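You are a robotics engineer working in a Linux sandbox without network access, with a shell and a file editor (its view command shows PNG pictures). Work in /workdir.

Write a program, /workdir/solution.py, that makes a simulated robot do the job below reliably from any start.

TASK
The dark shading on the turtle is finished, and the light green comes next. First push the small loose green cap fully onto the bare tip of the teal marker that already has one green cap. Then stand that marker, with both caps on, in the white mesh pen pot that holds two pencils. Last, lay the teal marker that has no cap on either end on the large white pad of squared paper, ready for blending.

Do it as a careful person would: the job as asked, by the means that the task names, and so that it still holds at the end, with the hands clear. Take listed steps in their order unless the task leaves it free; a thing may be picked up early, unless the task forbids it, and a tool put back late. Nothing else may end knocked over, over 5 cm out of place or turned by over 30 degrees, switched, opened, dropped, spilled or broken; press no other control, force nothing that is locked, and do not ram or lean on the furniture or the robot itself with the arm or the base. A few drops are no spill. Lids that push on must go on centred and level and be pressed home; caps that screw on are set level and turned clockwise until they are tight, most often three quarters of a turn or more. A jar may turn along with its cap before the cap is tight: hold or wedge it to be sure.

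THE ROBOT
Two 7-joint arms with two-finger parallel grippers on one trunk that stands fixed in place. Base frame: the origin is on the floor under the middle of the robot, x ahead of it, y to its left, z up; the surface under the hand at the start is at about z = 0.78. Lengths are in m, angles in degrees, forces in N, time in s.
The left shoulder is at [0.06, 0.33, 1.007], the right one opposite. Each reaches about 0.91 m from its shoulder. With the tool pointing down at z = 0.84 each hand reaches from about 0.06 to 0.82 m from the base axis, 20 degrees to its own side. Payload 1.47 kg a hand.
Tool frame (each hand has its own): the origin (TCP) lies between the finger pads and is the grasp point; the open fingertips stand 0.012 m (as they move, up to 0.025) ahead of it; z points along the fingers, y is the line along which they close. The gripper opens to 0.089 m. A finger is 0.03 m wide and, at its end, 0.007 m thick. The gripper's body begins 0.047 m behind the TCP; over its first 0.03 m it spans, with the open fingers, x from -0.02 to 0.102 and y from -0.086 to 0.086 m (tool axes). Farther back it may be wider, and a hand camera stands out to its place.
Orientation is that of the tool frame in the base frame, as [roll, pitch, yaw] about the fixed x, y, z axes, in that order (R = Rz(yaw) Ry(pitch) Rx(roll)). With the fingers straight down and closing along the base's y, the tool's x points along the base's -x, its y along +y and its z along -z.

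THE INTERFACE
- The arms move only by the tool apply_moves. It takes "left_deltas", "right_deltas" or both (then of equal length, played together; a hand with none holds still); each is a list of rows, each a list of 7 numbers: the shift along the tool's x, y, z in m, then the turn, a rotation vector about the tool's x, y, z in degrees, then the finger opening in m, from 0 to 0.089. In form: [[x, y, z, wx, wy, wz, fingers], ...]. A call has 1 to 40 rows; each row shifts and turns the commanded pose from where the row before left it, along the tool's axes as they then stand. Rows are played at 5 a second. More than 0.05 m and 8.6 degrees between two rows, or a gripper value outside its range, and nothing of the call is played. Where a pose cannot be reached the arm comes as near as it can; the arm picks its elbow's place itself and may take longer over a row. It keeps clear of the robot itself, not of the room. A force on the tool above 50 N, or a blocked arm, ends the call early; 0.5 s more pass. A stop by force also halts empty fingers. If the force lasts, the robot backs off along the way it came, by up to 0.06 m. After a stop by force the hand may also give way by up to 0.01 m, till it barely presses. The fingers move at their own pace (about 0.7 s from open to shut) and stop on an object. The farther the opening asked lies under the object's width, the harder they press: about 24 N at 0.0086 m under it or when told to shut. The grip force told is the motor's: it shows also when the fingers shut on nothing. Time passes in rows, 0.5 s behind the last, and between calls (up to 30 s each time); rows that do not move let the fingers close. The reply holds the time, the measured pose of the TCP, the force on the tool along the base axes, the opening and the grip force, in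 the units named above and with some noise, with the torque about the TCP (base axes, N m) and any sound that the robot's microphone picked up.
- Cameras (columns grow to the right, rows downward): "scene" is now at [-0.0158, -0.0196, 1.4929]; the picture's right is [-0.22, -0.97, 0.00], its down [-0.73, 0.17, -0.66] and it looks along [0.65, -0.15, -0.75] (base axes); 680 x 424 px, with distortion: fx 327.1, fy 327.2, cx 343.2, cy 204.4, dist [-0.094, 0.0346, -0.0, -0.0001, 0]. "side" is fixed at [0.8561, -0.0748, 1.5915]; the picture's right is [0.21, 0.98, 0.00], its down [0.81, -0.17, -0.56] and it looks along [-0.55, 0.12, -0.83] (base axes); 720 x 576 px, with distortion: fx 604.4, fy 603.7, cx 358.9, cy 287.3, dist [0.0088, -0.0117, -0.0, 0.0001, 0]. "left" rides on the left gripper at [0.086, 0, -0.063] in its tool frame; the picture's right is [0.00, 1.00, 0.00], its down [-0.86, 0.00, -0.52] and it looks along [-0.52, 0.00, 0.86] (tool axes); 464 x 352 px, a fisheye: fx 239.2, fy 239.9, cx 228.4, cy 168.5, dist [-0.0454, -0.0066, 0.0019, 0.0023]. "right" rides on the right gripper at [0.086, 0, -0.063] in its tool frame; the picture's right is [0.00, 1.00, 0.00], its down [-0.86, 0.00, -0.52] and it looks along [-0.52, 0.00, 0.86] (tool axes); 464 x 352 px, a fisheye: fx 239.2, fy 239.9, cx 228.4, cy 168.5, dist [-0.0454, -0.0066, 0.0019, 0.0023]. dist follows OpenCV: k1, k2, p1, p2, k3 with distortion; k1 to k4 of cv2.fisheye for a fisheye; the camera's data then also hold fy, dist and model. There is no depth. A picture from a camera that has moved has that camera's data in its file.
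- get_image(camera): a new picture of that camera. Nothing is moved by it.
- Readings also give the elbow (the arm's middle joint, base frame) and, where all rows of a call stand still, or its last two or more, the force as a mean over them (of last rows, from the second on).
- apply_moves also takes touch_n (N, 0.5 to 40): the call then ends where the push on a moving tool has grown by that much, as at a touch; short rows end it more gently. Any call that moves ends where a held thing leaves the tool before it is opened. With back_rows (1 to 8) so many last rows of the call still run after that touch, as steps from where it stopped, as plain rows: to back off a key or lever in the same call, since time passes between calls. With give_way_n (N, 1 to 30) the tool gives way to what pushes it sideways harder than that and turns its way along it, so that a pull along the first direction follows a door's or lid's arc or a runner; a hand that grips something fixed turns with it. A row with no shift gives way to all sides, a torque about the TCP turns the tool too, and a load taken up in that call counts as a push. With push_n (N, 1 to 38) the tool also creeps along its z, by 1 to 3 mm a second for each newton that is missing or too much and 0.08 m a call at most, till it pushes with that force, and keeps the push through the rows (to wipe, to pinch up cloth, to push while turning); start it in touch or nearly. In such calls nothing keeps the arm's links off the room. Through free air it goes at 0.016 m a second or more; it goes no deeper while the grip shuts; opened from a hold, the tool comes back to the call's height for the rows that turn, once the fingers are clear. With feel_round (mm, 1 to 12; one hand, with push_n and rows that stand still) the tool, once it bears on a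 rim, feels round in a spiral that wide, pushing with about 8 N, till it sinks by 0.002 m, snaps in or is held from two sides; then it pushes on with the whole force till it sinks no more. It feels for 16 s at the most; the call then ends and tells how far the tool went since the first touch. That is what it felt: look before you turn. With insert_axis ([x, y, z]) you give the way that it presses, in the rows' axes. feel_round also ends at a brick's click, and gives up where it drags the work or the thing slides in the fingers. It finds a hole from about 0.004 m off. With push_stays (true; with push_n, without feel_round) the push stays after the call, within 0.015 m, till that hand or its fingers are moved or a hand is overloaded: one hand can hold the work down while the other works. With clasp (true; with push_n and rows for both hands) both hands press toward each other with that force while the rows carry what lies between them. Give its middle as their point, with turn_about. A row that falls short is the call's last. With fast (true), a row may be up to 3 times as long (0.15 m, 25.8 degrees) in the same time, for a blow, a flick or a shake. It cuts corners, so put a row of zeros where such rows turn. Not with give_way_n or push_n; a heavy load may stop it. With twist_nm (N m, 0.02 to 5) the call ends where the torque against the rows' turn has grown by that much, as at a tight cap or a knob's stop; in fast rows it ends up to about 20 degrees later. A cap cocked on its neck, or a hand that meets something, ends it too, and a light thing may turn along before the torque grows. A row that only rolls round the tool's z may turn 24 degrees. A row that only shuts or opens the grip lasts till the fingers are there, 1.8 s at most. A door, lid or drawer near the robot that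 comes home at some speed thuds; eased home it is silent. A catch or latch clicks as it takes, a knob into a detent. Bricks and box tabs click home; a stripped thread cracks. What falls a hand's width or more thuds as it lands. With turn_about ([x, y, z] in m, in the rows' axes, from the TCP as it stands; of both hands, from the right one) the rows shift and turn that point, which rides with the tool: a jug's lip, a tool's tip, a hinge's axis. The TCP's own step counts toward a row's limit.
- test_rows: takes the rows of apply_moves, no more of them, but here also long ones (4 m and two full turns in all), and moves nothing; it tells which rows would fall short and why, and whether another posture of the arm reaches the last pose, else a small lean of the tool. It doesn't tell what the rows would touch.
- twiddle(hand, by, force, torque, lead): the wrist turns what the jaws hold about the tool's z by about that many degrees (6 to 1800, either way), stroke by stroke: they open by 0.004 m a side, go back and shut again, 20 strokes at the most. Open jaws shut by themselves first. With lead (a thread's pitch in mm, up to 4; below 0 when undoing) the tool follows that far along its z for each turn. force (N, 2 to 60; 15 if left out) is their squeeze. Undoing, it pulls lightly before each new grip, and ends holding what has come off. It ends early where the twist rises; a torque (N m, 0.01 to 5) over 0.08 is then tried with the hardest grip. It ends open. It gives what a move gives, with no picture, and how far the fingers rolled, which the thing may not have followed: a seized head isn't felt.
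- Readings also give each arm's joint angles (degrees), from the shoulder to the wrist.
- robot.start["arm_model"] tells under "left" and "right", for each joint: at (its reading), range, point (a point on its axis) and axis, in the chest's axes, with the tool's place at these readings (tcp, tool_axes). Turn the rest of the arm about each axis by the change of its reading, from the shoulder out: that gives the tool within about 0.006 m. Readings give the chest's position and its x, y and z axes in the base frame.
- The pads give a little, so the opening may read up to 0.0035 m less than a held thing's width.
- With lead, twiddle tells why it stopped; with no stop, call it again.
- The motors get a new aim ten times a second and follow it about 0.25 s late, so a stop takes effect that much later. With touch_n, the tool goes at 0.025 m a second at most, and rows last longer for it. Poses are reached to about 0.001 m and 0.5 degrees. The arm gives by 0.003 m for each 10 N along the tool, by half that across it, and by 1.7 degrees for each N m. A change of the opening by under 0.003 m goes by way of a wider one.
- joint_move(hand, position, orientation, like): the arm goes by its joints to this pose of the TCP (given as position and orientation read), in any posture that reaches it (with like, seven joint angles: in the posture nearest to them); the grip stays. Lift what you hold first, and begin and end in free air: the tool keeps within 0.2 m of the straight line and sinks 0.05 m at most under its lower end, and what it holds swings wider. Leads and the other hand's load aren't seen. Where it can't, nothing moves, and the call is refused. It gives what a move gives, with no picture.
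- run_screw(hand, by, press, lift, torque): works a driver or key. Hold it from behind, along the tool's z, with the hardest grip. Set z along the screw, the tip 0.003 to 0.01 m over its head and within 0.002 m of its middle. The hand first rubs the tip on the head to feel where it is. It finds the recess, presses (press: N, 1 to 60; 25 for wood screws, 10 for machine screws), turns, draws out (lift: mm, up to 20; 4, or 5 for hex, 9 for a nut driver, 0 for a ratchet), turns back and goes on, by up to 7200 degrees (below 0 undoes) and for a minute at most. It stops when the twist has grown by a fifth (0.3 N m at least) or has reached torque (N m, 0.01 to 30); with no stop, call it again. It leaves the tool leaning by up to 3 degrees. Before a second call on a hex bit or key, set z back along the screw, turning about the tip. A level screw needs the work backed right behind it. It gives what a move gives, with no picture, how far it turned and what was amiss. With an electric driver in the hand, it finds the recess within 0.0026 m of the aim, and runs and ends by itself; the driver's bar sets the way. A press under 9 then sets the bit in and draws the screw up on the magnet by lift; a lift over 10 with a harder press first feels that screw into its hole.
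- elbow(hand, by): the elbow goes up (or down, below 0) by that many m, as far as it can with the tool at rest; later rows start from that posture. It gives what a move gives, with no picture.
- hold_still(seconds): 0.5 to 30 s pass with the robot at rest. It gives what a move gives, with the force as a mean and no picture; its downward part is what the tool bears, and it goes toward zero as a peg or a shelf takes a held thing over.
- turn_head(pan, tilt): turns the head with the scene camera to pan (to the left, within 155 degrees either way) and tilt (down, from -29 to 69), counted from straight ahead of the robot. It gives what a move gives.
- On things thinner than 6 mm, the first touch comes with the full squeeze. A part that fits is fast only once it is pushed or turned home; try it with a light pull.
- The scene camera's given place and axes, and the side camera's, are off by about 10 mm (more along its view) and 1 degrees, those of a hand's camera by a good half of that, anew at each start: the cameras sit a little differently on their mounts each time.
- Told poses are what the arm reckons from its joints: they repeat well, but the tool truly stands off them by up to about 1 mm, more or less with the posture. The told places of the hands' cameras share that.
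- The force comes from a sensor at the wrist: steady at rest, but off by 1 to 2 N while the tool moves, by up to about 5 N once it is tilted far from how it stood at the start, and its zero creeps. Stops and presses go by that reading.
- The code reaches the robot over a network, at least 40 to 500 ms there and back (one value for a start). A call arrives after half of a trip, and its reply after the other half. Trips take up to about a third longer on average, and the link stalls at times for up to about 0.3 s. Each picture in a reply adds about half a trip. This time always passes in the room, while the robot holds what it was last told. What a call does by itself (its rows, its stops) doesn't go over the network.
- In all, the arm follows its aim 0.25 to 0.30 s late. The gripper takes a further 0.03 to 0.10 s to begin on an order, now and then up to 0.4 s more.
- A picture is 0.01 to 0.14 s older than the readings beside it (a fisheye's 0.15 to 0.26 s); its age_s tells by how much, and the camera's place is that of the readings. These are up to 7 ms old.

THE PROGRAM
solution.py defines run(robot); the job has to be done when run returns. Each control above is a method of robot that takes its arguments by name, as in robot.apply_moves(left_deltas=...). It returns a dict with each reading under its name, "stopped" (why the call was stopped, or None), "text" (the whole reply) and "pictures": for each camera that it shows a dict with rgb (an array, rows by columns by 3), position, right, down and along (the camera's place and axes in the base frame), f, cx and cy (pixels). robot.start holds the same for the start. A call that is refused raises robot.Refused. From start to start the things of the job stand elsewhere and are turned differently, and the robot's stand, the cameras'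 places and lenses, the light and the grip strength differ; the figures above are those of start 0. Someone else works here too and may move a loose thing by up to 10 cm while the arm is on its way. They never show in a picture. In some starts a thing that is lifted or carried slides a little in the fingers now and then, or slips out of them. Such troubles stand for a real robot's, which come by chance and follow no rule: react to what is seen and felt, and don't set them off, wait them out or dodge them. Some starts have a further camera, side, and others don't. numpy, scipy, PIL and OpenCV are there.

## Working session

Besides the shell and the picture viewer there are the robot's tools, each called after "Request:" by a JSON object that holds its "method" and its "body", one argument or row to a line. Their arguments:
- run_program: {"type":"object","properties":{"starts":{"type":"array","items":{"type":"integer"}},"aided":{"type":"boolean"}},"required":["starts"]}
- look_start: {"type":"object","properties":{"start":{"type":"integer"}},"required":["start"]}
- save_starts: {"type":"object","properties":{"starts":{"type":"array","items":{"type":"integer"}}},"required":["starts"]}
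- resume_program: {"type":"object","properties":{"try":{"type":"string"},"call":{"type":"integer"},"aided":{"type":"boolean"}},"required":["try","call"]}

Start 0 reads:
time_s: 0.0
left_position: [0.4553, 0.1873, 1.0146]
left_orientation: [-180.0, 0.1, 179.9]
left_ft_force: [0.0, 0.0, 0.0]
left_torque: [0.0, 0.0, 0.0]
left_gripper_width: 0.0888
left_grasp_force: 0.0
left_joint angles: [76.0, -18.1, -49.9, 120.5, -14.5, 71.9, -148.0]
left_elbow: [0.0851, 0.3971, 1.2961]
right_position: [0.4045, -0.2242, 1.0358]
right_orientation: [179.8, -0.1, -179.9]
right_ft_force: [0.0, 0.0, 0.0]
right_torque: [0.0, 0.0, 0.0]
right_gripper_width: 0.0888
right_grasp_force: 0.2
right_joint angles: [64.5, -30.8, -37.8, 127.5, -18.5, 78.3, -145.5]
right_elbow: [0.04, -0.4468, 1.2801]
chest position: [0.0, -0.0001, 1.0069]
chest axes: [[1.0, -0.0002, 0.0], [0.0002, 1.0, 0.0], [0.0, 0.0, 1.0]]
head pan, tilt: [-12.8, 48.5]
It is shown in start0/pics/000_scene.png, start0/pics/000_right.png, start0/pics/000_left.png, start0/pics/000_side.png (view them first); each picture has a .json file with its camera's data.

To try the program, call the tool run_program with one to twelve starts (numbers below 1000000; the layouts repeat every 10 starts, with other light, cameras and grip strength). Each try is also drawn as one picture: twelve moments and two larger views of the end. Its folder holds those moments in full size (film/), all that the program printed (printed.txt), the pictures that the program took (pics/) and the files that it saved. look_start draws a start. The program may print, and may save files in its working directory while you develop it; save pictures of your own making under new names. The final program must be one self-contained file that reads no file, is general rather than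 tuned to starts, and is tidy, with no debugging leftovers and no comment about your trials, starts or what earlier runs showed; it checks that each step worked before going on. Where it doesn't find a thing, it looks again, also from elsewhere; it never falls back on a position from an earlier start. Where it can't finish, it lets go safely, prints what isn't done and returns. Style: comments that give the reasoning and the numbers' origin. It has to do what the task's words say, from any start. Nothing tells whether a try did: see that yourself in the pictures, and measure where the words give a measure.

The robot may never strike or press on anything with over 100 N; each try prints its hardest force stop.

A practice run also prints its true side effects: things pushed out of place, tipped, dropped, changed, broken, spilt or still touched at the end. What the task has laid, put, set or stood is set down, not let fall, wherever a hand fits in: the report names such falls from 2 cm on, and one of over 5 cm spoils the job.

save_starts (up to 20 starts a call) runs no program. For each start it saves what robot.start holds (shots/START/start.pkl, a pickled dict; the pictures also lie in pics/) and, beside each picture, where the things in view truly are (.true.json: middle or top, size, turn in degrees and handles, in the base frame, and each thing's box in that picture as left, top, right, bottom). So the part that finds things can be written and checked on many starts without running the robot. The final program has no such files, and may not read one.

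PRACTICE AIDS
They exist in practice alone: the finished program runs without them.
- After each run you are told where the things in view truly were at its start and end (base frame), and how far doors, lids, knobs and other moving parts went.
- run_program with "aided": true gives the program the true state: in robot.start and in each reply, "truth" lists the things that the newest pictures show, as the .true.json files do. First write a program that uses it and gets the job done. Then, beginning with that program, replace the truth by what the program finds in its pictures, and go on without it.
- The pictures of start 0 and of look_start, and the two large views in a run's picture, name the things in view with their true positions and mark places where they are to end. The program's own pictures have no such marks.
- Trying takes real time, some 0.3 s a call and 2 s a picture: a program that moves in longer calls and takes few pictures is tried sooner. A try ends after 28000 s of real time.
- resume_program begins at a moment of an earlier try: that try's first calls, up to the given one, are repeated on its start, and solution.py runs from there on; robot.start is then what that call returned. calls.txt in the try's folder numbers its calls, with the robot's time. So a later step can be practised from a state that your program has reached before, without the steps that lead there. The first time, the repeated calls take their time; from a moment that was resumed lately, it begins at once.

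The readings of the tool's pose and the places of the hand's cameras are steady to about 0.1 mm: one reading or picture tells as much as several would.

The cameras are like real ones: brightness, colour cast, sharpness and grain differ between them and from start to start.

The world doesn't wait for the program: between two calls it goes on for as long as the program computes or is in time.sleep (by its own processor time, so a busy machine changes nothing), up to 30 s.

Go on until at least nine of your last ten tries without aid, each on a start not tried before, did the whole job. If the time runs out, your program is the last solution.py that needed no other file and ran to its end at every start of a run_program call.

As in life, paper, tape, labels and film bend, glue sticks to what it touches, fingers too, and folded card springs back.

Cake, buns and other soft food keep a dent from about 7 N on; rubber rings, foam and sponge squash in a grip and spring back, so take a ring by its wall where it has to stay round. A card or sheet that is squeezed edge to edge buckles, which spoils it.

```bash
cd /workdir; ls -laR . | head -50; cat start0/pics/*.json; nproc; free -g; python3 -c "import cv2, scipy, numpy; print(cv2.__version__, scipy.__version__, numpy.__version__)"; python3 --version; pip list 2>/dev/null
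```

```text
.:
total 16
drwxr-xr-x  4 agent agent 4096 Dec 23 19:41 .
drwxr-xr-x 22 root  root  4096 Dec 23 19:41 ..
drwxr-xr-x  2 agent agent 4096 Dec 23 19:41 pics
drwxr-xr-x  3 agent agent 4096 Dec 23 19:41 start0

./pics:
total 8
drwxr-xr-x 2 agent agent 4096 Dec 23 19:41 .
drwxr-xr-x 4 agent agent 4096 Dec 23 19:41 ..

./start0:
total 12
drwxr-xr-x 3 agent agent 4096 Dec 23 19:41 .
drwxr-xr-x 4 agent agent 4096 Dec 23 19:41 ..
drwxr-xr-x 2 agent agent 4096 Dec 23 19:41 pics

./start0/pics:
total 1672
drwxr-xr-x 2 agent agent   4096 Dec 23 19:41 .
drwxr-xr-x 3 agent agent   4096 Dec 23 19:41 ..
-rw-r--r-- 1 agent agent    271 Jan  1  1970 000_left.json
-rw-r--r-- 1 agent agent 261672 Jan  1  1970 000_left.png
-rw-r--r-- 1 agent agent    271 Jan  1  1970 000_right.json
-rw-r--r-- 1 agent agent 303476 Jan  1  1970 000_right.png
-rw-r--r-- 1 agent agent    276 Jan  1  1970 000_scene.json
-rw-r--r-- 1 agent agent 418394 Jan  1  1970 000_scene.png
-rw-r--r-- 1 agent agent    273 Jan  1  1970 000_side.json
-rw-r--r-- 1 agent agent 693836 Jan  1  1970 000_side.png
{"position": [0.3699, 0.1876, 1.0771], "right": [0.0008, 1.0, 0.002], "down": [0.8562, -0.0017, 0.5166], "along": [0.5166, 0.0013, -0.8562], "f": 239.2, "cx": 228.4, "cy": 168.5, "fy": 239.9, "dist": [-0.0454, -0.0066, 0.0019, 0.0023], "model": "fisheye", "age_s": 0.194}{"position": [0.3179, -0.2248, 1.0989], "right": [-0.0036, 1.0, 0.0044], "down": [0.8572, 0.0008, 0.515], "along": [0.515, 0.0057, -0.8572], "f": 239.2, "cx": 228.4, "cy": 168.5, "fy": 239.9, "dist": [-0.0454, -0.0066, 0.0019, 0.0023], "model": "fisheye", "age_s": 0.238}{"position": [-0.0158, -0.0196, 1.4929], "right": [-0.2223, -0.975, 0.0], "down": [-0.7301, 0.1665, -0.6628], "along": [0.6462, -0.1473, -0.7488], "f": 327.1, "cx": 343.2, "cy": 204.4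, "fy": 327.2, "dist": [-0.094, 0.0346, -0.0, -0.0001, 0], "model": "radial", "age_s": 0.034}{"position": [0.8561, -0.0748, 1.5915], "right": [0.2074, 0.9783, 0.0], "down": [0.8091, -0.1715, -0.5622], "along": [-0.5499, 0.1166, -0.827], "f": 604.4, "cx": 358.9, "cy": 287.3, "fy": 603.7, "dist": [0.0088, -0.0117, -0.0, 0.0001, 0], "model": "radial", "age_s": 0.043}2
               total        used        free      shared  buff/cache   available
Mem:               3           0           3           0           0           3
Swap:              0           0           0
4.12.0 1.16.1 2.3.5
Python 3.13.15
```

View /workdir/start0/pics/000_scene.png

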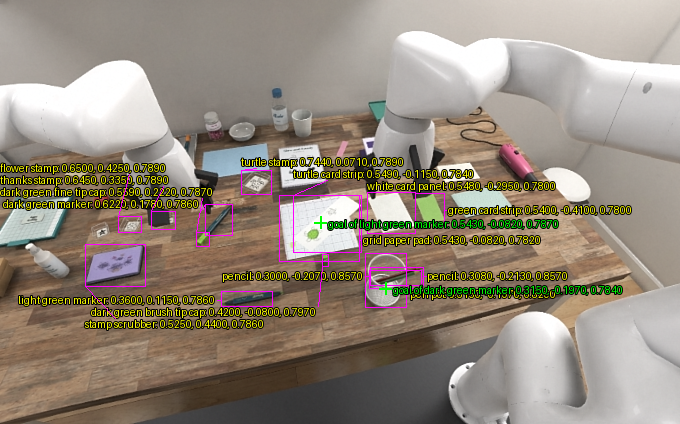

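View /workdir/start0/pics/000_right.png

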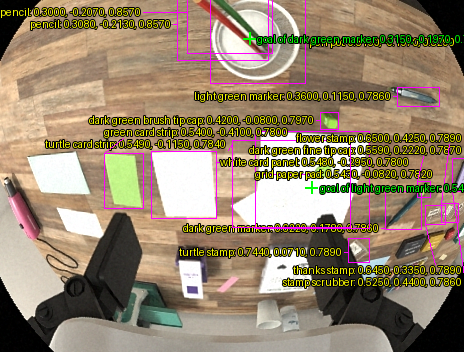

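View /workdir/start0/pics/000_left.png

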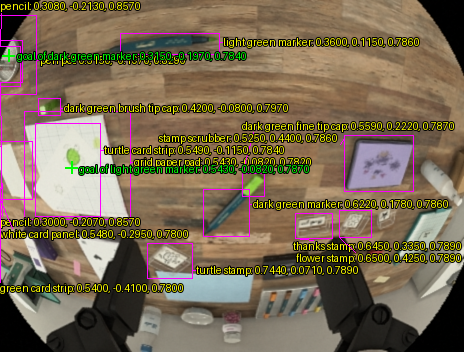

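View /workdir/start0/pics/000_side.png

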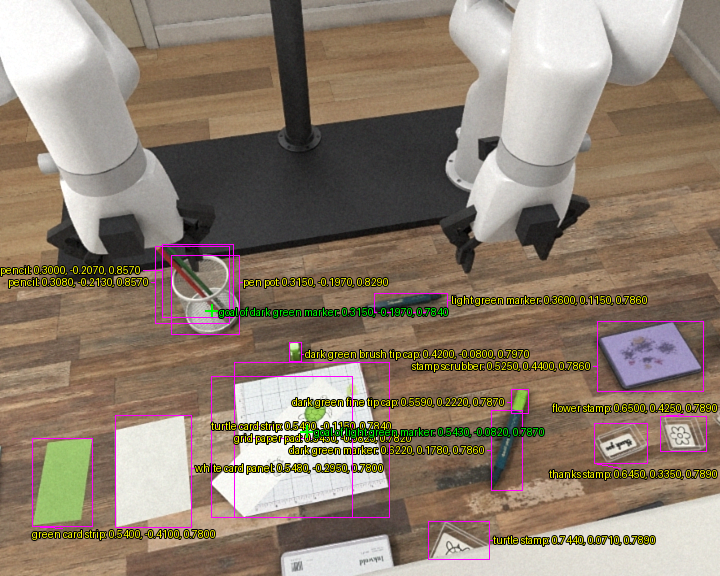

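Request:
{"method": "save_starts", "body": {
  "starts": [0,1,2,3,4,5,6,7,8,9,10,11,12,13,14,15,16,17,18,19]
}}

```text
shots/0: start.pkl, pics/000_scene.true.json, pics/000_right.true.json, pics/000_left.true.json, pics/000_side.true.json
shots/1: start.pkl, pics/000_scene.true.json, pics/000_right.true.json, pics/000_left.true.json, pics/000_side.true.json
shots/2: start.pkl, pics/000_scene.true.json, pics/000_right.true.json, pics/000_left.true.json, pics/000_side.true.json
shots/3: start.pkl, pics/000_scene.true.json, pics/000_right.true.json, pics/000_left.true.json, pics/000_side.true.json
shots/4: start.pkl, pics/000_scene.true.json, pics/000_right.true.json, pics/000_left.true.json, pics/000_side.true.json
shots/5: start.pkl, pics/000_scene.true.json, pics/000_right.true.json, pics/000_left.true.json, pics/000_side.true.json
shots/6: start.pkl, pics/000_scene.true.json, pics/000_right.true.json, pics/000_left.true.json, pics/000_side.true.json
shots/7: start.pkl, pics/000_scene.true.json, pics/000_right.true.json, pics/000_left.true.json, pics/000_side.true.json
shots/8: start.pkl, pics/000_scene.true.json, pics/000_right.true.json, pics/000_left.true.json, pics/000_side.true.json
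shots/9: start.pkl, pics/000_scene.true.json, pics/000_right.true.json, pics/000_left.true.json, pics/000_side.true.json
shots/10: start.pkl, pics/000_scene.true.json, pics/000_right.true.json, pics/000_left.true.json, pics/000_side.true.json
shots/11: start.pkl, pics/000_scene.true.json, pics/000_right.true.json, pics/000_left.true.json, pics/000_side.true.json
shots/12: start.pkl, pics/000_scene.true.json, pics/000_right.true.json, pics/000_left.true.json, pics/000_side.true.json
shots/13: start.pkl, pics/000_scene.true.json, pics/000_right.true.json, pics/000_left.true.json, pics/000_side.true.json
shots/14: start.pkl, pics/000_scene.true.json, pics/000_right.true.json, pics/000_left.true.json, pics/000_side.true.json
shots/15: start.pkl, pics/000_scene.true.json, pics/000_right.true.json, pics/000_left.true.json, pics/000_side.true.json
shots/16: start.pkl, pics/000_scene.true.json, pics/000_right.true.json, pics/000_left.true.json, pics/000_side.true.json
shots/17: start.pkl, pics/000_scene.true.json, pics/000_right.true.json, pics/000_left.true.json, pics/000_side.true.json
shots/18: start.pkl, pics/000_scene.true.json, pics/000_right.true.json, pics/000_left.true.json, pics/000_side.true.json
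shots/19: start.pkl, pics/000_scene.true.json, pics/000_right.true.json, pics/000_left.true.json, pics/000_side.true.json
```

```bash
cd /workdir; ls shots/0 shots/0/pics shots/13/pics; cat shots/0/pics/000_scene.true.json; echo; python3 -c "
import pickle
s=pickle.load(open('shots/0/start.pkl','rb'))
for k,v in s.items():
    if k=='pictures':
        for c,p in v.items(): print(c,{a:(b if a!='rgb' else b.shape) for a,b in p.items()})
    else: print(k,repr(v))
"
```

```text
shots/0:
pics
start.pkl

shots/0/pics:
000_left.json
000_left.png
000_left.true.json
000_right.json
000_right.png
000_right.true.json
000_scene.json
000_scene.png
000_scene.true.json
000_side.json
000_side.png
000_side.true.json

shots/13/pics:
000_left.json
000_left.png
000_left.true.json
000_right.json
000_right.png
000_right.true.json
000_scene.json
000_scene.png
000_scene.true.json
000_side.json
000_side.png
000_side.true.json
{"time_s": 0.0, "things": [{"name": "dark green marker", "centre": [0.622, 0.178, 0.786], "size": [0.013, 0.013, 0.118], "yaw": -126.0, "tilt": 90, "foot_top_z": [0.78, 0.793], "box": [205, 204, 232, 235]}, {"name": "pen pot", "top": [0.315, -0.197, 0.784], "size": [0.055, 0.055], "yaw": -129.0}, {"name": "light green marker", "centre": [0.36, 0.115, 0.786], "size": [0.013, 0.013, 0.118], "yaw": 0.0, "tilt": 90, "foot_top_z": [0.78, 0.793], "box": [221, 291, 272, 306]}, {"name": "grid paper pad", "centre": [0.543, -0.082, 0.782], "size": [0.188, 0.189, 0.004], "yaw": 90.0, "tilt": 0, "foot_top_z": [0.78, 0.784], "box": [279, 195, 359, 261]}, {"name": "pencil", "centre": [0.308, -0.213, 0.857], "size": [0.172, 0.008, 0.008], "yaw": -129.0, "tilt": 56, "foot_top_z": [0.783, 0.93], "box": [370, 267, 423, 285]}, {"name": "pencil", "centre": [0.3, -0.207, 0.857], "size": [0.172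, 0.008, 0.008], "yaw": -129.0, "tilt": 56, "foot_top_z": [0.784, 0.93], "box": [369, 270, 421, 288]}, {"name": "pen pot", "centre": [0.315, -0.197, 0.829], "size": [0.08, 0.08, 0.098], "yaw": -129.0, "tilt": 0, "foot_top_z": [0.78, 0.878], "box": [365, 253, 406, 307]}, {"name": "dark green fine tip cap", "centre": [0.559, 0.222, 0.787], "size": [0.014, 0.013, 0.035], "yaw": 54.0, "tilt": 90, "foot_top_z": [0.78, 0.794], "box": [196, 232, 209, 246]}, {"name": "dark green brush tip cap", "centre": [0.42, -0.08, 0.797], "size": [0.014, 0.013, 0.035], "yaw": -90.0, "tilt": 0, "foot_top_z": [0.78, 0.815], "box": [322, 254, 328, 266]}, {"name": "white card panel", "centre": [0.548, -0.295, 0.78], "corners": [[0.616, -0.34, 0.78], [0.613, -0.245, 0.78], [0.48, -0.25, 0.78], [0.483, -0.345, 0.78]], "top_z": 0.78, "own_corners": [[0.48, -0.25, 0.78], [0.483, -0.345, 0.78], [0.616, -0.34, 0.78], [0.613, -0.245, 0.78]], "lies_open": 1.0, "box": [367, 192, 415, 233]}, {"name": "turtle card strip", "centre": [0.549, -0.115, 0.784], "corners": [[0.638, -0.178, 0.784], [0.512, -0.012, 0.784], [0.459, -0.051, 0.784], [0.585, -0.218, 0.784]], "top_z": 0.784, "own_corners": [[0.638, -0.178, 0.784], [0.512, -0.012, 0.784], [0.459, -0.051, 0.784], [0.585, -0.218, 0.784]], "lies_open": 1.0, "box": [293, 195, 361, 252]}, {"name": "thanks stamp", "centre": [0.645, 0.335, 0.789], "size": [0.06, 0.035, 0.019], "yaw": -82.0, "tilt": 0, "foot_top_z": [0.78, 0.799], "box": [151, 211, 175, 229]}, {"name": "green card strip", "centre": [0.54, -0.41, 0.78], "corners": [[0.597, -0.385, 0.78], [0.488, -0.375, 0.78], [0.483, -0.435, 0.78], [0.592, -0.445, 0.78]], "top_z": 0.78, "own_corners": [[0.488, -0.375, 0.78], [0.483, -0.435, 0.78], [0.592, -0.445, 0.78], [0.597, -0.385, 0.78]], "lies_open": 1.0,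 "box": [415, 193, 444, 223]}, {"name": "stamp scrubber", "centre": [0.525, 0.44, 0.786], "size": [0.13, 0.09, 0.012], "yaw": -88.0, "tilt": 0, "foot_top_z": [0.78, 0.792], "box": [85, 244, 145, 286]}, {"name": "flower stamp", "centre": [0.65, 0.425, 0.789], "size": [0.045, 0.045, 0.019], "yaw": -100.0, "tilt": 0, "foot_top_z": [0.78, 0.799], "box": [118, 216, 141, 232]}, {"name": "turtle stamp", "centre": [0.744, 0.071, 0.789], "size": [0.072, 0.062, 0.019], "yaw": -40.0, "tilt": 0, "foot_top_z": [0.78, 0.799], "box": [241, 170, 271, 194]}]}
stopped None
text 'time_s: 0.0\nleft_position: [0.4553, 0.1873, 1.0146]\nleft_orientation: [-180.0, 0.1, 179.9]\nleft_ft_force: [0.0, 0.0, 0.0]\nleft_torque: [0.0, 0.0, 0.0]\nleft_gripper_width: 0.0888\nleft_grasp_force: 0.0\nleft_joint angles: [76.0, -18.1, -49.9, 120.5, -14.5, 71.9, -148.0]\nleft_elbow: [0.0851, 0.3971, 1.2961]\nright_position: [0.4045, -0.2242, 1.0358]\nright_orientation: [179.8, -0.1, -179.9]\nright_ft_force: [0.0, 0.0, 0.0]\nright_torque: [0.0, 0.0, 0.0]\nright_gripper_width: 0.0888\nright_grasp_force: 0.2\nright_joint angles: [64.5, -30.8, -37.8, 127.5, -18.5, 78.3, -145.5]\nright_elbow: [0.04, -0.4468, 1.2801]\nchest position: [0.0, -0.0001, 1.0069]\nchest axes: [[1.0, -0.0002, 0.0], [0.0002, 1.0, 0.0], [0.0, 0.0, 1.0]]\nhead pan, tilt: [-12.8, 48.5]'
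time_s 0.0
left_position [0.4553, 0.1873, 1.0146]
left_orientation [-180.0, 0.1, 179.9]
left_ft_force [0.0, 0.0, 0.0]
left_torque [0.0, 0.0, 0.0]
left_gripper_width 0.0888
left_grasp_force 0.0
left_joint angles [76.0, -18.1, -49.9, 120.5, -14.5, 71.9, -148.0]
left_elbow [0.0851, 0.3971, 1.2961]
right_position [0.4045, -0.2242, 1.0358]
right_orientation [179.8, -0.1, -179.9]
right_ft_force [0.0, 0.0, 0.0]
right_torque [0.0, 0.0, 0.0]
right_gripper_width 0.0888
right_grasp_force 0.2
right_joint angles [64.5, -30.8, -37.8, 127.5, -18.5, 78.3, -145.5]
right_elbow [0.04, -0.4468, 1.2801]
chest position [0.0, -0.0001, 1.0069]
chest axes [[1.0, -0.0002, 0.0], [0.0002, 1.0, 0.0], [0.0, 0.0, 1.0]]
head pan, tilt [-12.8, 48.5]
scene {'position': array([-0.0158, -0.0196,  1.4929]), 'right': array([-0.2223, -0.975 ,  0.    ]), 'down': array([-0.7301,  0.1665, -0.6628]), 'along': array([ 0.6462, -0.1473, -0.7488]), 'f': 327.1, 'cx': 343.2, 'cy': 204.4, 'fy': 327.2, 'dist': array([-0.094 ,  0.0346, -0.    , -0.0001,  0.    ]), 'model': 'radial', 'age_s': 0.034, 'rgb': (424, 680, 3)}
right {'position': array([ 0.3179, -0.2248,  1.0989]), 'right': array([-0.0036,  1.    ,  0.0044]), 'down': array([8.572e-01, 8.000e-04, 5.150e-01]), 'along': array([ 0.515 ,  0.0057, -0.8572]), 'f': 239.2, 'cx': 228.4, 'cy': 168.5, 'fy': 239.9, 'dist': array([-0.0454, -0.0066,  0.0019,  0.0023]), 'model': 'fisheye', 'age_s': 0.238, 'rgb': (352, 464, 3)}
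left {'position': array([0.3699, 0.1876, 1.0771]), 'right': array([8.e-04, 1.e+00, 2.e-03]), 'down': array([ 0.8562, -0.0017,  0.5166]), 'along': array([ 0.5166,  0.0013, -0.8562]), 'f': 239.2, 'cx': 228.4, 'cy': 168.5, 'fy': 239.9, 'dist': array([-0.0454, -0.0066,  0.0019,  0.0023]), 'model': 'fisheye', 'age_s': 0.194, 'rgb': (352, 464, 3)}
side {'position': array([ 0.8561, -0.0748,  1.5915]), 'right': array([0.2074, 0.9783, 0.    ]), 'down': array([ 0.8091, -0.1715, -0.5622]), 'along': array([-0.5499,  0.1166, -0.827 ]), 'f': 604.4, 'cx': 358.9, 'cy': 287.3, 'fy': 603.7, 'dist': array([ 0.0088, -0.0117, -0.    ,  0.0001,  0.    ]), 'model': 'radial', 'age_s': 0.043, 'rgb': (576, 720, 3)}
arm_model {'left': {'at': [76.03, -18.1, -49.94, 120.48, -14.54, 71.92, -147.99], 'range': [[-175.0, 175.0], [-116.0, 118.0], [-175.0, 175.0], [-3.0, 181.0], [-175.0, 175.0], [-95.0, 178.0], [-175.0, 175.0]], 'point': [[0.06, 0.33, 0.0], [0.06, 0.33, 0.0], [0.038, 0.4183, 0.2785], [0.0848, 0.3969, 0.289], [0.3906, 0.2278, 0.2542], [0.3906, 0.2278, 0.2542], [0.4551, 0.1874, 0.1573]], 'axis': [[0.0, 0.0, -1.0], [0.9704, 0.2413, 0.0], [0.075, -0.3014, -0.9505], [0.449, 0.8613, -0.2377], [-0.8053, 0.5054, 0.3098], [0.5318, 0.8468, 0.001], [-0.0011, -0.0006, 1.0]], 'slides': [False, False, False, False, False, False, False], 'tcp': [0.4552, 0.1875, 0.0075], 'tool_axes': [[-1.0, 0.0021, -0.0011], [0.0021, 1.0, 0.0006], [0.0011, 0.0006, -1.0]]}, 'right': {'at': [64.46, -30.75, -37.83, 127.48, -18.49, 78.26, -145.52], 'range': [[-175.0, 175.0], [-116.0, 118.0], [-175.0, 175.0], [-3.0, 181.0], [-175.0, 175.0], [-95.0, 178.0], [-175.0, 175.0]], 'point': [[0.06, -0.33, 0.0], [0.06, -0.33, 0.0], [-0.0046, -0.4652, 0.2518], [0.0398, -0.4469, 0.273], [0.3421, -0.2681, 0.2755], [0.3421, -0.2681, 0.2755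], [0.4045, -0.2246, 0.1786]], 'axis': [[0.0, 0.0, 1.0], [-0.9023, 0.4311, 0.0], [-0.2204, -0.4614, 0.8594], [-0.4854, 0.8161, 0.3136], [0.8055, 0.5569, -0.2025], [-0.5682, 0.8229, 0.0032], [-0.001, 0.0032, -1.0]], 'slides': [False, False, False, False, False, False, False], 'tcp': [0.4044, -0.2241, 0.0288], 'tool_axes': [[-1.0, -0.0025, 0.001], [-0.0025, 1.0, 0.0032], [-0.001, 0.0032, -1.0]]}}
```

```bash
cd /workdir; python3 -c "
import pickle,json,glob
for s in range(20):
    st=pickle.load(open(f'shots/{s}/start.pkl','rb'))
    th={}
    for f in glob.glob(f'shots/{s}/pics/*.true.json'):
        for t in json.load(open(f))['things']:
            if 'centre' in t: th.setdefault(t['name'],{})[tuple(t['centre'])]=t
    print('==',s,list(st['pictures']),st['left_position'],st['right_position'],st['head pan, tilt'],st['chest position'])
    for n in ['dark green marker','dark green fine tip cap','dark green brush tip cap','light green marker','pen pot','pencil','grid paper pad','turtle card strip']:
        for t in th.get(n,{}).values(): print('   ',n,t['centre'],t.get('size'),t.get('yaw'),t.get('tilt'),t.get('foot_top_z'))
    print('   others',[n for n in th if n not in ['dark green marker','dark green fine tip cap','dark green brush tip cap','light green marker','pen pot','pencil','grid paper pad','turtle card strip']])
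"
```

```text
== 0 ['scene', 'right', 'left', 'side'] [0.4553, 0.1873, 1.0146] [0.4045, -0.2242, 1.0358] [-12.8, 48.5] [0.0, -0.0001, 1.0069]
    dark green marker [0.622, 0.178, 0.786] [0.013, 0.013, 0.118] -126.0 90 [0.78, 0.793]
    dark green fine tip cap [0.559, 0.222, 0.787] [0.014, 0.013, 0.035] 54.0 90 [0.78, 0.794]
    dark green brush tip cap [0.42, -0.08, 0.797] [0.014, 0.013, 0.035] -90.0 0 [0.78, 0.815]
    light green marker [0.36, 0.115, 0.786] [0.013, 0.013, 0.118] 0.0 90 [0.78, 0.793]
    pen pot [0.315, -0.197, 0.829] [0.08, 0.08, 0.098] -129.0 0 [0.78, 0.878]
    pencil [0.308, -0.213, 0.857] [0.172, 0.008, 0.008] -129.0 56 [0.783, 0.93]
    pencil [0.3, -0.207, 0.857] [0.172, 0.008, 0.008] -129.0 56 [0.784, 0.93]
    grid paper pad [0.543, -0.082, 0.782] [0.188, 0.189, 0.004] 90.0 0 [0.78, 0.784]
    turtle card strip [0.549, -0.115, 0.784] None None None None
   others ['white card panel', 'thanks stamp', 'green card strip', 'stamp scrubber', 'flower stamp', 'turtle stamp']
== 1 ['scene', 'right', 'left', 'side'] [0.4157, 0.2048, 1.0913] [0.4192, -0.196, 1.0335] [10.3, 54.1] [-0.0001, -0.0002, 1.0069]
    dark green marker [0.672, 0.228, 0.786] [0.013, 0.013, 0.118] -126.0 90 [0.78, 0.793]
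    dark green fine tip cap [0.609, 0.272, 0.787] [0.014, 0.013, 0.035] 54.0 90 [0.78, 0.794]
    dark green brush tip cap [0.47, -0.03, 0.797] [0.014, 0.013, 0.035] -90.0 0 [0.78, 0.815]
    light green marker [0.41, 0.165, 0.786] [0.013, 0.013, 0.118] 0.0 90 [0.78, 0.793]
    pen pot [0.402, -0.113, 0.829] [0.08, 0.08, 0.098] -4.0 0 [0.78, 0.878]
    pencil [0.418, -0.119, 0.857] [0.172, 0.008, 0.008] -3.0 56 [0.784, 0.93]
    pencil [0.419, -0.109, 0.857] [0.172, 0.008, 0.008] -4.0 56 [0.783, 0.93]
    grid paper pad [0.612, -0.093, 0.782] [0.188, 0.189, 0.004] -88.0 0 [0.78, 0.784]
    turtle card strip [0.605, -0.061, 0.784] None None None None
   others ['white card panel', 'green card strip', 'square punch ram', 'square punch lever', 'dotted embossing plate', 'stamp scrubber']
== 2 ['scene', 'right', 'left', 'side'] [0.4619, 0.6552, 1.0497] [0.43, -0.1706, 1.0686] [-22.0, 48.6] [0.0, 0.0, 1.0069]
    dark green marker [0.722, 0.228, 0.786] [0.013, 0.013, 0.118] -126.0 90 [0.78, 0.793]
    dark green brush tip cap [0.52, -0.03, 0.797] [0.014, 0.013, 0.035] -90.0 0 [0.78, 0.815]
    light green marker [0.46, 0.165, 0.786] [0.013, 0.013, 0.118] 0.0 90 [0.78, 0.793]
    pen pot [0.379, -0.388, 0.829] [0.08, 0.08, 0.098] -137.0 0 [0.78, 0.878]
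    pencil [0.363, -0.396, 0.857] [0.172, 0.008, 0.008] -136.0 56 [0.784, 0.93]
    pencil [0.37, -0.403, 0.857] [0.172, 0.008, 0.008] -137.0 56 [0.783, 0.93]
    grid paper pad [0.666, -0.161, 0.782] [0.188, 0.189, 0.004] 108.0 0 [0.78, 0.784]
    turtle card strip [0.682, -0.19, 0.784] None None None None
   others ['spray button', 'stamp cleaner spray', 'gift box lid', 'gift box', 'stamp scrubber', 'white card panel', 'star stamp']
== 3 ['scene', 'right', 'left', 'side'] [0.4628, 0.2422, 1.0226] [0.3639, -0.145, 1.0936] [-11.6, 54.5] [0.0, -0.0, 1.0069]
    dark green marker [0.672, 0.278, 0.786] [0.013, 0.013, 0.118] -126.0 90 [0.78, 0.793]
    dark green fine tip cap [0.609, 0.322, 0.787] [0.014, 0.013, 0.035] 54.0 90 [0.78, 0.794]
    dark green brush tip cap [0.47, 0.02, 0.797] [0.014, 0.013, 0.035] -90.0 0 [0.78, 0.815]
    light green marker [0.41, 0.215, 0.786] [0.013, 0.013, 0.118] 0.0 90 [0.78, 0.793]
    pen pot [0.467, -0.246, 0.829] [0.08, 0.08, 0.098] -1.0 0 [0.78, 0.878]
    pencil [0.484, -0.241, 0.857] [0.172, 0.008, 0.008] -2.0 56 [0.783, 0.93]
    pencil [0.483, -0.252, 0.857] [0.172, 0.008, 0.008] -1.0 56 [0.784, 0.93]
    grid paper pad [0.604, 0.0, 0.782] [0.188, 0.189, 0.004] -3.0 0 [0.78, 0.784]
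    turtle card strip [0.571, -0.004, 0.784] None None None None
   others ['thanks stamp', 'white card panel', 'stamp scrubber', 'turtle stamp', 'green card strip', 'flower stamp']
== 4 ['scene', 'right', 'left', 'side'] [0.3887, 0.2518, 1.0972] [0.3712, -0.1255, 1.0969] [7.0, 51.7] [0.0001, -0.0001, 1.007]
    dark green marker [0.722, 0.228, 0.786] [0.013, 0.013, 0.118] -126.0 90 [0.78, 0.793]
    dark green fine tip cap [0.659, 0.272, 0.787] [0.014, 0.013, 0.035] 54.0 90 [0.78, 0.794]
    dark green brush tip cap [0.52, -0.03, 0.797] [0.014, 0.013, 0.035] -90.0 0 [0.78, 0.815]
    light green marker [0.46, 0.165, 0.786] [0.013, 0.013, 0.118] 0.0 90 [0.78, 0.793]
    pen pot [0.378, -0.079, 0.829] [0.08, 0.08, 0.098] -62.0 0 [0.78, 0.878]
    pencil [0.381, -0.096, 0.857] [0.172, 0.008, 0.008] -61.0 56 [0.784, 0.93]
    pencil [0.391, -0.091, 0.857] [0.172, 0.008, 0.008] -62.0 56 [0.783, 0.93]
    grid paper pad [0.65, -0.008, 0.782] [0.188, 0.189, 0.004] -92.0 0 [0.78, 0.784]
    turtle card strip [0.645, 0.025, 0.784] None None None None
   others ['white card panel']
== 5 ['scene', 'right', 'left', 'side'] [0.4381, 0.1503, 1.0694] [0.3552, -0.1656, 1.0954] [-2.8, 48.3] [-0.0001, -0.0, 1.0069]
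    dark green marker [0.621, 0.228, 0.786] [0.013, 0.013, 0.118] -126.0 90 [0.78, 0.793]
    dark green fine tip cap [0.559, 0.272, 0.787] [0.014, 0.013, 0.035] 54.0 90 [0.78, 0.794]
    dark green brush tip cap [0.42, -0.03, 0.797] [0.014, 0.013, 0.035] -90.0 0 [0.78, 0.815]
    light green marker [0.36, 0.165, 0.786] [0.013, 0.013, 0.118] 0.0 90 [0.78, 0.793]
    pen pot [0.352, -0.26, 0.829] [0.08, 0.08, 0.098] 77.0 0 [0.78, 0.878]
    pencil [0.351, -0.242, 0.857] [0.172, 0.008, 0.008] 76.0 56 [0.783, 0.93]
    pencil [0.361, -0.245, 0.857] [0.172, 0.008, 0.008] 77.0 56 [0.784, 0.93]
    grid paper pad [0.55, -0.101, 0.782] [0.188, 0.189, 0.004] 180.0 0 [0.78, 0.784]
    turtle card strip [0.583, -0.095, 0.784] None None None None
   others ['white card panel', 'green card strip', 'turtle stamp', 'thanks stamp']
== 6 ['scene', 'right', 'left', 'side'] [0.4413, 0.1414, 1.0545] [0.4226, -0.1892, 1.0346] [-0.9, 53.5] [-0.0002, 0.0001, 1.0072]
    dark green marker [0.672, 0.228, 0.786] [0.013, 0.013, 0.118] -126.0 90 [0.78, 0.793]
    dark green fine tip cap [0.609, 0.272, 0.787] [0.014, 0.013, 0.035] 54.0 90 [0.78, 0.794]
    dark green brush tip cap [0.47, -0.03, 0.797] [0.014, 0.013, 0.035] -90.0 0 [0.78, 0.815]
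    light green marker [0.41, 0.165, 0.786] [0.013, 0.013, 0.118] 0.0 90 [0.78, 0.793]
    pen pot [0.438, -0.35, 0.829] [0.08, 0.08, 0.098] 109.0 0 [0.78, 0.878]
    pencil [0.437, -0.333, 0.857] [0.172, 0.008, 0.008] 110.0 56 [0.784, 0.93]
    pencil [0.427, -0.336, 0.857] [0.172, 0.008, 0.008] 109.0 56 [0.783, 0.93]
    grid paper pad [0.647, -0.05, 0.782] [0.188, 0.189, 0.004] -2.0 0 [0.78, 0.784]
    turtle card strip [0.614, -0.055, 0.784] None None None None
   others ['white card panel', 'green card strip', 'square punch ram', 'square punch lever', 'thanks stamp', 'turtle stamp']
== 7 ['scene', 'right', 'left', 'side'] [0.4309, 0.1688, 1.0645] [0.5472, -0.2614, 1.0063] [-0.2, 54.4] [-0.0001, 0.0001, 1.0069]
    dark green marker [0.622, 0.178, 0.786] [0.013, 0.013, 0.118] -126.0 90 [0.78, 0.793]
    dark green fine tip cap [0.559, 0.222, 0.787] [0.014, 0.013, 0.035] 54.0 90 [0.78, 0.794]
    dark green brush tip cap [0.42, -0.08, 0.797] [0.014, 0.013, 0.035] -90.0 0 [0.78, 0.815]
    light green marker [0.36, 0.115, 0.786] [0.013, 0.013, 0.118] 0.0 90 [0.78, 0.793]
    pen pot [0.367, -0.356, 0.829] [0.08, 0.08, 0.098] -31.0 0 [0.78, 0.878]
    pencil [0.384, -0.36, 0.857] [0.172, 0.008, 0.008] -31.0 56 [0.783, 0.93]
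    pencil [0.378, -0.369, 0.857] [0.172, 0.008, 0.008] -31.0 56 [0.784, 0.93]
    grid paper pad [0.553, -0.065, 0.782] [0.188, 0.189, 0.004] 76.0 0 [0.78, 0.784]
    turtle card strip [0.551, -0.098, 0.784] None None None None
   others ['white card panel', 'green card strip', 'square punch lever', 'square punch', 'turtle stamp case lid', 'turtle stamp case']
== 8 ['scene', 'right', 'left', 'side'] [0.3481, 0.6089, 1.0668] [0.4629, -0.1916, 1.0221] [-2.5, 51.9] [-0.0002, -0.0001, 1.0071]
    dark green marker [0.722, 0.178, 0.786] [0.013, 0.013, 0.118] -126.0 90 [0.78, 0.793]
    dark green brush tip cap [0.52, -0.08, 0.797] [0.014, 0.013, 0.035] -90.0 0 [0.78, 0.815]
    light green marker [0.46, 0.115, 0.786] [0.013, 0.013, 0.118] 0.0 90 [0.78, 0.793]
    pen pot [0.497, -0.145, 0.829] [0.08, 0.08, 0.098] 6.0 0 [0.78, 0.878]
    pencil [0.514, -0.149, 0.857] [0.172, 0.008, 0.008] 6.0 56 [0.784, 0.93]
    pencil [0.513, -0.138, 0.857] [0.172, 0.008, 0.008] 6.0 56 [0.783, 0.93]
    grid paper pad [0.696, -0.008, 0.782] [0.188, 0.189, 0.004] -92.0 0 [0.78, 0.784]
    turtle card strip [0.692, 0.025, 0.784] None None None None
   others ['white card panel', 'spray button', 'green card strip', 'stamp cleaner spray', 'gift box lid', 'gift box', 'stamp scrubber']
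== 9 ['scene', 'right', 'left', 'side'] [0.4077, 0.2187, 1.076] [0.4374, -0.1518, 1.0127] [13.0, 51.2] [0.0001, 0.0, 1.0071]
    dark green marker [0.622, 0.178, 0.786] [0.013, 0.013, 0.118] -126.0 90 [0.78, 0.793]
    dark green fine tip cap [0.559, 0.222, 0.787] [0.014, 0.013, 0.035] 54.0 90 [0.78, 0.794]
    dark green brush tip cap [0.42, -0.08, 0.797] [0.014, 0.013, 0.035] -90.0 0 [0.78, 0.815]
    light green marker [0.36, 0.115, 0.786] [0.013, 0.013, 0.118] 0.0 90 [0.78, 0.793]
    pen pot [0.291, -0.125, 0.829] [0.08, 0.08, 0.098] -154.0 0 [0.78, 0.878]
    pencil [0.278, -0.137, 0.857] [0.172, 0.008, 0.008] -155.0 56 [0.783, 0.93]
    pencil [0.274, -0.127, 0.857] [0.172, 0.008, 0.008] -154.0 56 [0.784, 0.93]
    grid paper pad [0.546, -0.04, 0.782] [0.188, 0.189, 0.004] 6.0 0 [0.78, 0.784]
    turtle card strip [0.514, -0.049, 0.784] None None None None
   others ['white card panel', 'green card strip', 'square punch ram', 'stamp scrubber', 'thanks stamp', 'square punch lever']
== 10 ['scene', 'right', 'left', 'side'] [0.4366, 0.1524, 1.0652] [0.4314, -0.1687, 1.0726] [-12.1, 52.4] [-0.0002, -0.0, 1.007]
    dark green marker [0.622, 0.178, 0.786] [0.013, 0.013, 0.118] -126.0 90 [0.78, 0.793]
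    dark green fine tip cap [0.559, 0.222, 0.787] [0.014, 0.013, 0.035] 54.0 90 [0.78, 0.794]
    dark green brush tip cap [0.42, -0.08, 0.797] [0.014, 0.013, 0.035] -90.0 0 [0.78, 0.815]
    light green marker [0.36, 0.115, 0.786] [0.013, 0.013, 0.118] 0.0 90 [0.78, 0.793]
    pen pot [0.315, -0.197, 0.829] [0.08, 0.08, 0.098] -129.0 0 [0.78, 0.878]
    pencil [0.308, -0.213, 0.857] [0.172, 0.008, 0.008] -129.0 56 [0.783, 0.93]
    pencil [0.3, -0.207, 0.857] [0.172, 0.008, 0.008] -129.0 56 [0.784, 0.93]
    grid paper pad [0.543, -0.082, 0.782] [0.188, 0.189, 0.004] 90.0 0 [0.78, 0.784]
    turtle card strip [0.549, -0.115, 0.784] None None None None
   others ['white card panel', 'thanks stamp', 'green card strip', 'stamp scrubber', 'turtle stamp', 'square punch lever']
== 11 ['scene', 'right', 'left', 'side'] [0.3362, 0.6199, 1.0431] [0.4438, -0.1306, 1.0243] [20.0, 44.5] [0.0001, 0.0001, 1.007]
    dark green marker [0.672, 0.228, 0.786] [0.013, 0.013, 0.118] -126.0 90 [0.78, 0.793]
    dark green brush tip cap [0.47, -0.03, 0.797] [0.014, 0.013, 0.035] -90.0 0 [0.78, 0.815]
    light green marker [0.41, 0.165, 0.786] [0.013, 0.013, 0.118] 0.0 90 [0.78, 0.793]
    pen pot [0.402, -0.113, 0.829] [0.08, 0.08, 0.098] -4.0 0 [0.78, 0.878]
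    pencil [0.418, -0.119, 0.857] [0.172, 0.008, 0.008] -3.0 56 [0.784, 0.93]
    pencil [0.419, -0.109, 0.857] [0.172, 0.008, 0.008] -4.0 56 [0.783, 0.93]
    grid paper pad [0.612, -0.093, 0.782] [0.188, 0.189, 0.004] -88.0 0 [0.78, 0.784]
    turtle card strip [0.605, -0.061, 0.784] None None None None
   others ['spray button', 'white card panel', 'stamp cleaner spray', 'green card strip', 'gift box lid', 'stamp scrubber', 'gift box']
== 12 ['scene', 'right', 'left', 'side'] [0.4616, 0.6545, 1.0131] [0.4302, -0.1707, 1.0496] [-9.7, 59.3] [-0.0, 0.0, 1.0069]
    dark green marker [0.722, 0.228, 0.786] [0.013, 0.013, 0.118] -126.0 90 [0.78, 0.793]
    dark green brush tip cap [0.52, -0.03, 0.797] [0.014, 0.013, 0.035] -90.0 0 [0.78, 0.815]
    light green marker [0.46, 0.165, 0.786] [0.013, 0.013, 0.118] 0.0 90 [0.78, 0.793]
    pen pot [0.379, -0.388, 0.829] [0.08, 0.08, 0.098] -137.0 0 [0.78, 0.878]
    pencil [0.363, -0.396, 0.857] [0.172, 0.008, 0.008] -136.0 56 [0.784, 0.93]
    pencil [0.37, -0.403, 0.857] [0.172, 0.008, 0.008] -137.0 56 [0.783, 0.93]
    grid paper pad [0.666, -0.161, 0.782] [0.188, 0.189, 0.004] 108.0 0 [0.78, 0.784]
    turtle card strip [0.682, -0.19, 0.784] None None None None
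   others ['spray button', 'stamp cleaner spray', 'gift box lid', 'gift box', 'stamp scrubber', 'white card panel', 'star stamp']
== 13 ['scene', 'right', 'left', 'side'] [0.3932, 0.2444, 1.0903] [0.3702, -0.1273, 1.0819] [-6.7, 49.3] [-0.0, 0.0001, 1.0071]
    dark green marker [0.672, 0.278, 0.786] [0.013, 0.013, 0.118] -126.0 90 [0.78, 0.793]
    dark green fine tip cap [0.609, 0.322, 0.787] [0.014, 0.013, 0.035] 54.0 90 [0.78, 0.794]
    dark green brush tip cap [0.47, 0.02, 0.797] [0.014, 0.013, 0.035] -90.0 0 [0.78, 0.815]
    light green marker [0.41, 0.215, 0.786] [0.013, 0.013, 0.118] 0.0 90 [0.78, 0.793]
    pen pot [0.467, -0.246, 0.829] [0.08, 0.08, 0.098] -1.0 0 [0.78, 0.878]
    pencil [0.484, -0.241, 0.857] [0.172, 0.008, 0.008] -2.0 56 [0.783, 0.93]
    pencil [0.483, -0.252, 0.857] [0.172, 0.008, 0.008] -1.0 56 [0.784, 0.93]
    grid paper pad [0.604, 0.0, 0.782] [0.188, 0.189, 0.004] -3.0 0 [0.78, 0.784]
    turtle card strip [0.571, -0.004, 0.784] None None None None
   others ['white card panel', 'green card strip']
== 14 ['scene', 'right', 'left', 'side'] [0.5604, 0.3527, 0.9966] [0.429, -0.1738, 1.0381] [13.5, 51.8] [0.0001, 0.0, 1.007]
    dark green marker [0.722, 0.228, 0.786] [0.013, 0.013, 0.118] -126.0 90 [0.78, 0.793]
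    dark green fine tip cap [0.659, 0.272, 0.787] [0.014, 0.013, 0.035] 54.0 90 [0.78, 0.794]
    dark green brush tip cap [0.52, -0.03, 0.797] [0.014, 0.013, 0.035] -90.0 0 [0.78, 0.815]
    light green marker [0.46, 0.165, 0.786] [0.013, 0.013, 0.118] 0.0 90 [0.78, 0.793]
    pen pot [0.378, -0.079, 0.829] [0.08, 0.08, 0.098] -62.0 0 [0.78, 0.878]
    pencil [0.381, -0.096, 0.857] [0.172, 0.008, 0.008] -61.0 56 [0.784, 0.93]
    pencil [0.391, -0.091, 0.857] [0.172, 0.008, 0.008] -62.0 56 [0.783, 0.93]
    grid paper pad [0.65, -0.008, 0.782] [0.188, 0.189, 0.004] -92.0 0 [0.78, 0.784]
   others ['stamp scrubber', 'thanks stamp', 'spray button', 'flower stamp', 'stamp cleaner spray', 'star stamp', 'white card panel']
== 15 ['scene', 'right', 'left', 'side'] [0.4345, 0.1593, 1.0417] [0.4169, -0.2009, 1.0297] [2.1, 48.6] [0.0001, 0.0, 1.0067]
    dark green marker [0.622, 0.228, 0.786] [0.013, 0.013, 0.118] -126.0 90 [0.78, 0.793]
    dark green fine tip cap [0.559, 0.272, 0.787] [0.014, 0.013, 0.035] 54.0 90 [0.78, 0.794]
    dark green brush tip cap [0.42, -0.03, 0.797] [0.014, 0.013, 0.035] -90.0 0 [0.78, 0.815]
    light green marker [0.36, 0.165, 0.786] [0.013, 0.013, 0.118] 0.0 90 [0.78, 0.793]
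    pen pot [0.352, -0.26, 0.829] [0.08, 0.08, 0.098] 77.0 0 [0.78, 0.878]
    pencil [0.361, -0.245, 0.857] [0.172, 0.008, 0.008] 77.0 56 [0.784, 0.93]
    pencil [0.351, -0.243, 0.857] [0.172, 0.008, 0.008] 76.0 56 [0.783, 0.93]
    grid paper pad [0.55, -0.101, 0.782] [0.188, 0.189, 0.004] 180.0 0 [0.78, 0.784]
    turtle card strip [0.583, -0.095, 0.784] None None None None
   others ['white card panel', 'green card strip', 'square punch lever', 'thanks stamp', 'turtle stamp', 'square punch']
== 16 ['scene', 'right', 'left', 'side'] [0.3575, 0.5982, 1.1035] [0.4097, -0.2142, 1.044] [3.5, 51.5] [0.0001, -0.0002, 1.007]
    dark green marker [0.672, 0.228, 0.786] [0.013, 0.013, 0.118] -126.0 90 [0.78, 0.793]
    dark green brush tip cap [0.47, -0.03, 0.797] [0.014, 0.013, 0.035] -90.0 0 [0.78, 0.815]
    light green marker [0.41, 0.165, 0.786] [0.013, 0.013, 0.118] 0.0 90 [0.78, 0.793]
    pen pot [0.438, -0.35, 0.829] [0.08, 0.08, 0.098] 109.0 0 [0.78, 0.878]
    pencil [0.437, -0.333, 0.857] [0.172, 0.008, 0.008] 110.0 56 [0.784, 0.93]
    pencil [0.427, -0.336, 0.857] [0.172, 0.008, 0.008] 109.0 56 [0.783, 0.93]
    grid paper pad [0.647, -0.05, 0.782] [0.188, 0.189, 0.004] -2.0 0 [0.78, 0.784]
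    turtle card strip [0.614, -0.055, 0.784] None None None None
   others ['spray button', 'white card panel', 'green card strip', 'stamp cleaner spray', 'stamp scrubber', 'gift box lid', 'gift box']
== 17 ['scene', 'right', 'left', 'side'] [0.4354, 0.1586, 1.0426] [0.3602, -0.1543, 1.1046] [-2.6, 58.1] [0.0001, 0.0001, 1.0069]
    dark green marker [0.622, 0.178, 0.786] [0.013, 0.013, 0.118] -126.0 90 [0.78, 0.793]
    dark green fine tip cap [0.559, 0.222, 0.787] [0.014, 0.013, 0.035] 54.0 90 [0.78, 0.794]
    dark green brush tip cap [0.42, -0.08, 0.797] [0.014, 0.013, 0.035] -90.0 0 [0.78, 0.815]
    light green marker [0.36, 0.115, 0.786] [0.013, 0.013, 0.118] 0.0 90 [0.78, 0.793]
    pen pot [0.367, -0.356, 0.829] [0.08, 0.08, 0.098] -31.0 0 [0.78, 0.878]
    pencil [0.384, -0.36, 0.857] [0.172, 0.008, 0.008] -31.0 56 [0.783, 0.93]
    pencil [0.378, -0.369, 0.857] [0.172, 0.008, 0.008] -31.0 56 [0.784, 0.93]
    grid paper pad [0.553, -0.065, 0.782] [0.188, 0.189, 0.004] 76.0 0 [0.78, 0.784]
    turtle card strip [0.551, -0.098, 0.784] None None None None
   others ['thanks stamp', 'stamp scrubber', 'white card panel', 'turtle stamp', 'flower stamp', 'black ink pad lid']
== 18 ['scene', 'right', 'left', 'side'] [0.4053, 0.2232, 1.0397] [0.3641, -0.1437, 1.0955] [-10.9, 49.9] [0.0001, -0.0001, 1.0071]
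    dark green marker [0.722, 0.178, 0.786] [0.013, 0.013, 0.118] -126.0 90 [0.78, 0.793]
    dark green fine tip cap [0.659, 0.222, 0.787] [0.014, 0.013, 0.035] 54.0 90 [0.78, 0.794]
    dark green brush tip cap [0.52, -0.08, 0.797] [0.014, 0.013, 0.035] -90.0 0 [0.78, 0.815]
    light green marker [0.46, 0.115, 0.786] [0.013, 0.013, 0.118] 0.0 90 [0.78, 0.793]
    pen pot [0.497, -0.145, 0.829] [0.08, 0.08, 0.098] 6.0 0 [0.78, 0.878]
    pencil [0.513, -0.138, 0.857] [0.172, 0.008, 0.008] 6.0 56 [0.783, 0.93]
    pencil [0.514, -0.149, 0.857] [0.172, 0.008, 0.008] 6.0 56 [0.784, 0.93]
    grid paper pad [0.696, -0.008, 0.782] [0.188, 0.189, 0.004] -92.0 0 [0.78, 0.784]
    turtle card strip [0.692, 0.025, 0.784] None None None None
   others ['stamp scrubber', 'thanks stamp', 'spray button']
== 19 ['scene', 'right', 'left', 'side'] [0.4354, 0.1571, 1.0297] [0.3706, -0.1271, 1.0829] [16.1, 52.5] [0.0001, -0.0001, 1.007]
    dark green marker [0.622, 0.178, 0.786] [0.013, 0.013, 0.118] -126.0 90 [0.78, 0.793]
    dark green fine tip cap [0.559, 0.222, 0.787] [0.014, 0.013, 0.035] 54.0 90 [0.78, 0.794]
    dark green brush tip cap [0.42, -0.08, 0.797] [0.014, 0.013, 0.035] -90.0 0 [0.78, 0.815]
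    light green marker [0.36, 0.115, 0.786] [0.013, 0.013, 0.118] 0.0 90 [0.78, 0.793]
    pen pot [0.291, -0.125, 0.829] [0.08, 0.08, 0.098] -154.0 0 [0.78, 0.878]
    pencil [0.278, -0.137, 0.857] [0.172, 0.008, 0.008] -155.0 56 [0.783, 0.93]
    pencil [0.274, -0.127, 0.857] [0.172, 0.008, 0.008] -154.0 56 [0.784, 0.93]
    grid paper pad [0.546, -0.04, 0.782] [0.188, 0.189, 0.004] 6.0 0 [0.78, 0.784]
    turtle card strip [0.514, -0.049, 0.784] None None None None
   others ['thanks stamp', 'stamp scrubber', 'white card panel', 'turtle stamp', 'flower stamp', 'black ink pad lid']
```

```bash
cd /workdir; mkdir -p v; python3 -c "
import cv2,numpy as np
for k,ss in enumerate([[0,1,2,3],[4,5,6,7],[8,9,10,11]]):
    im=[cv2.imread(f'shots/{s}/pics/000_scene.png') for s in ss]
    print([i.shape for i in im])
    m=np.vstack([np.hstack(im[:2]),np.hstack(im[2:])])
    cv2.imwrite(f'v/m{k}.png',cv2.resize(m,None,fx=1.4,fy=1.4,interpolation=cv2.INTER_CUBIC))
"
```

```text
[(424, 680, 3), (424, 680, 3), (424, 680, 3), (424, 680, 3)]
[(424, 680, 3), (424, 680, 3), (424, 680, 3), (424, 680, 3)]
[(424, 680, 3), (424, 680, 3), (424, 680, 3), (424, 680, 3)]
```

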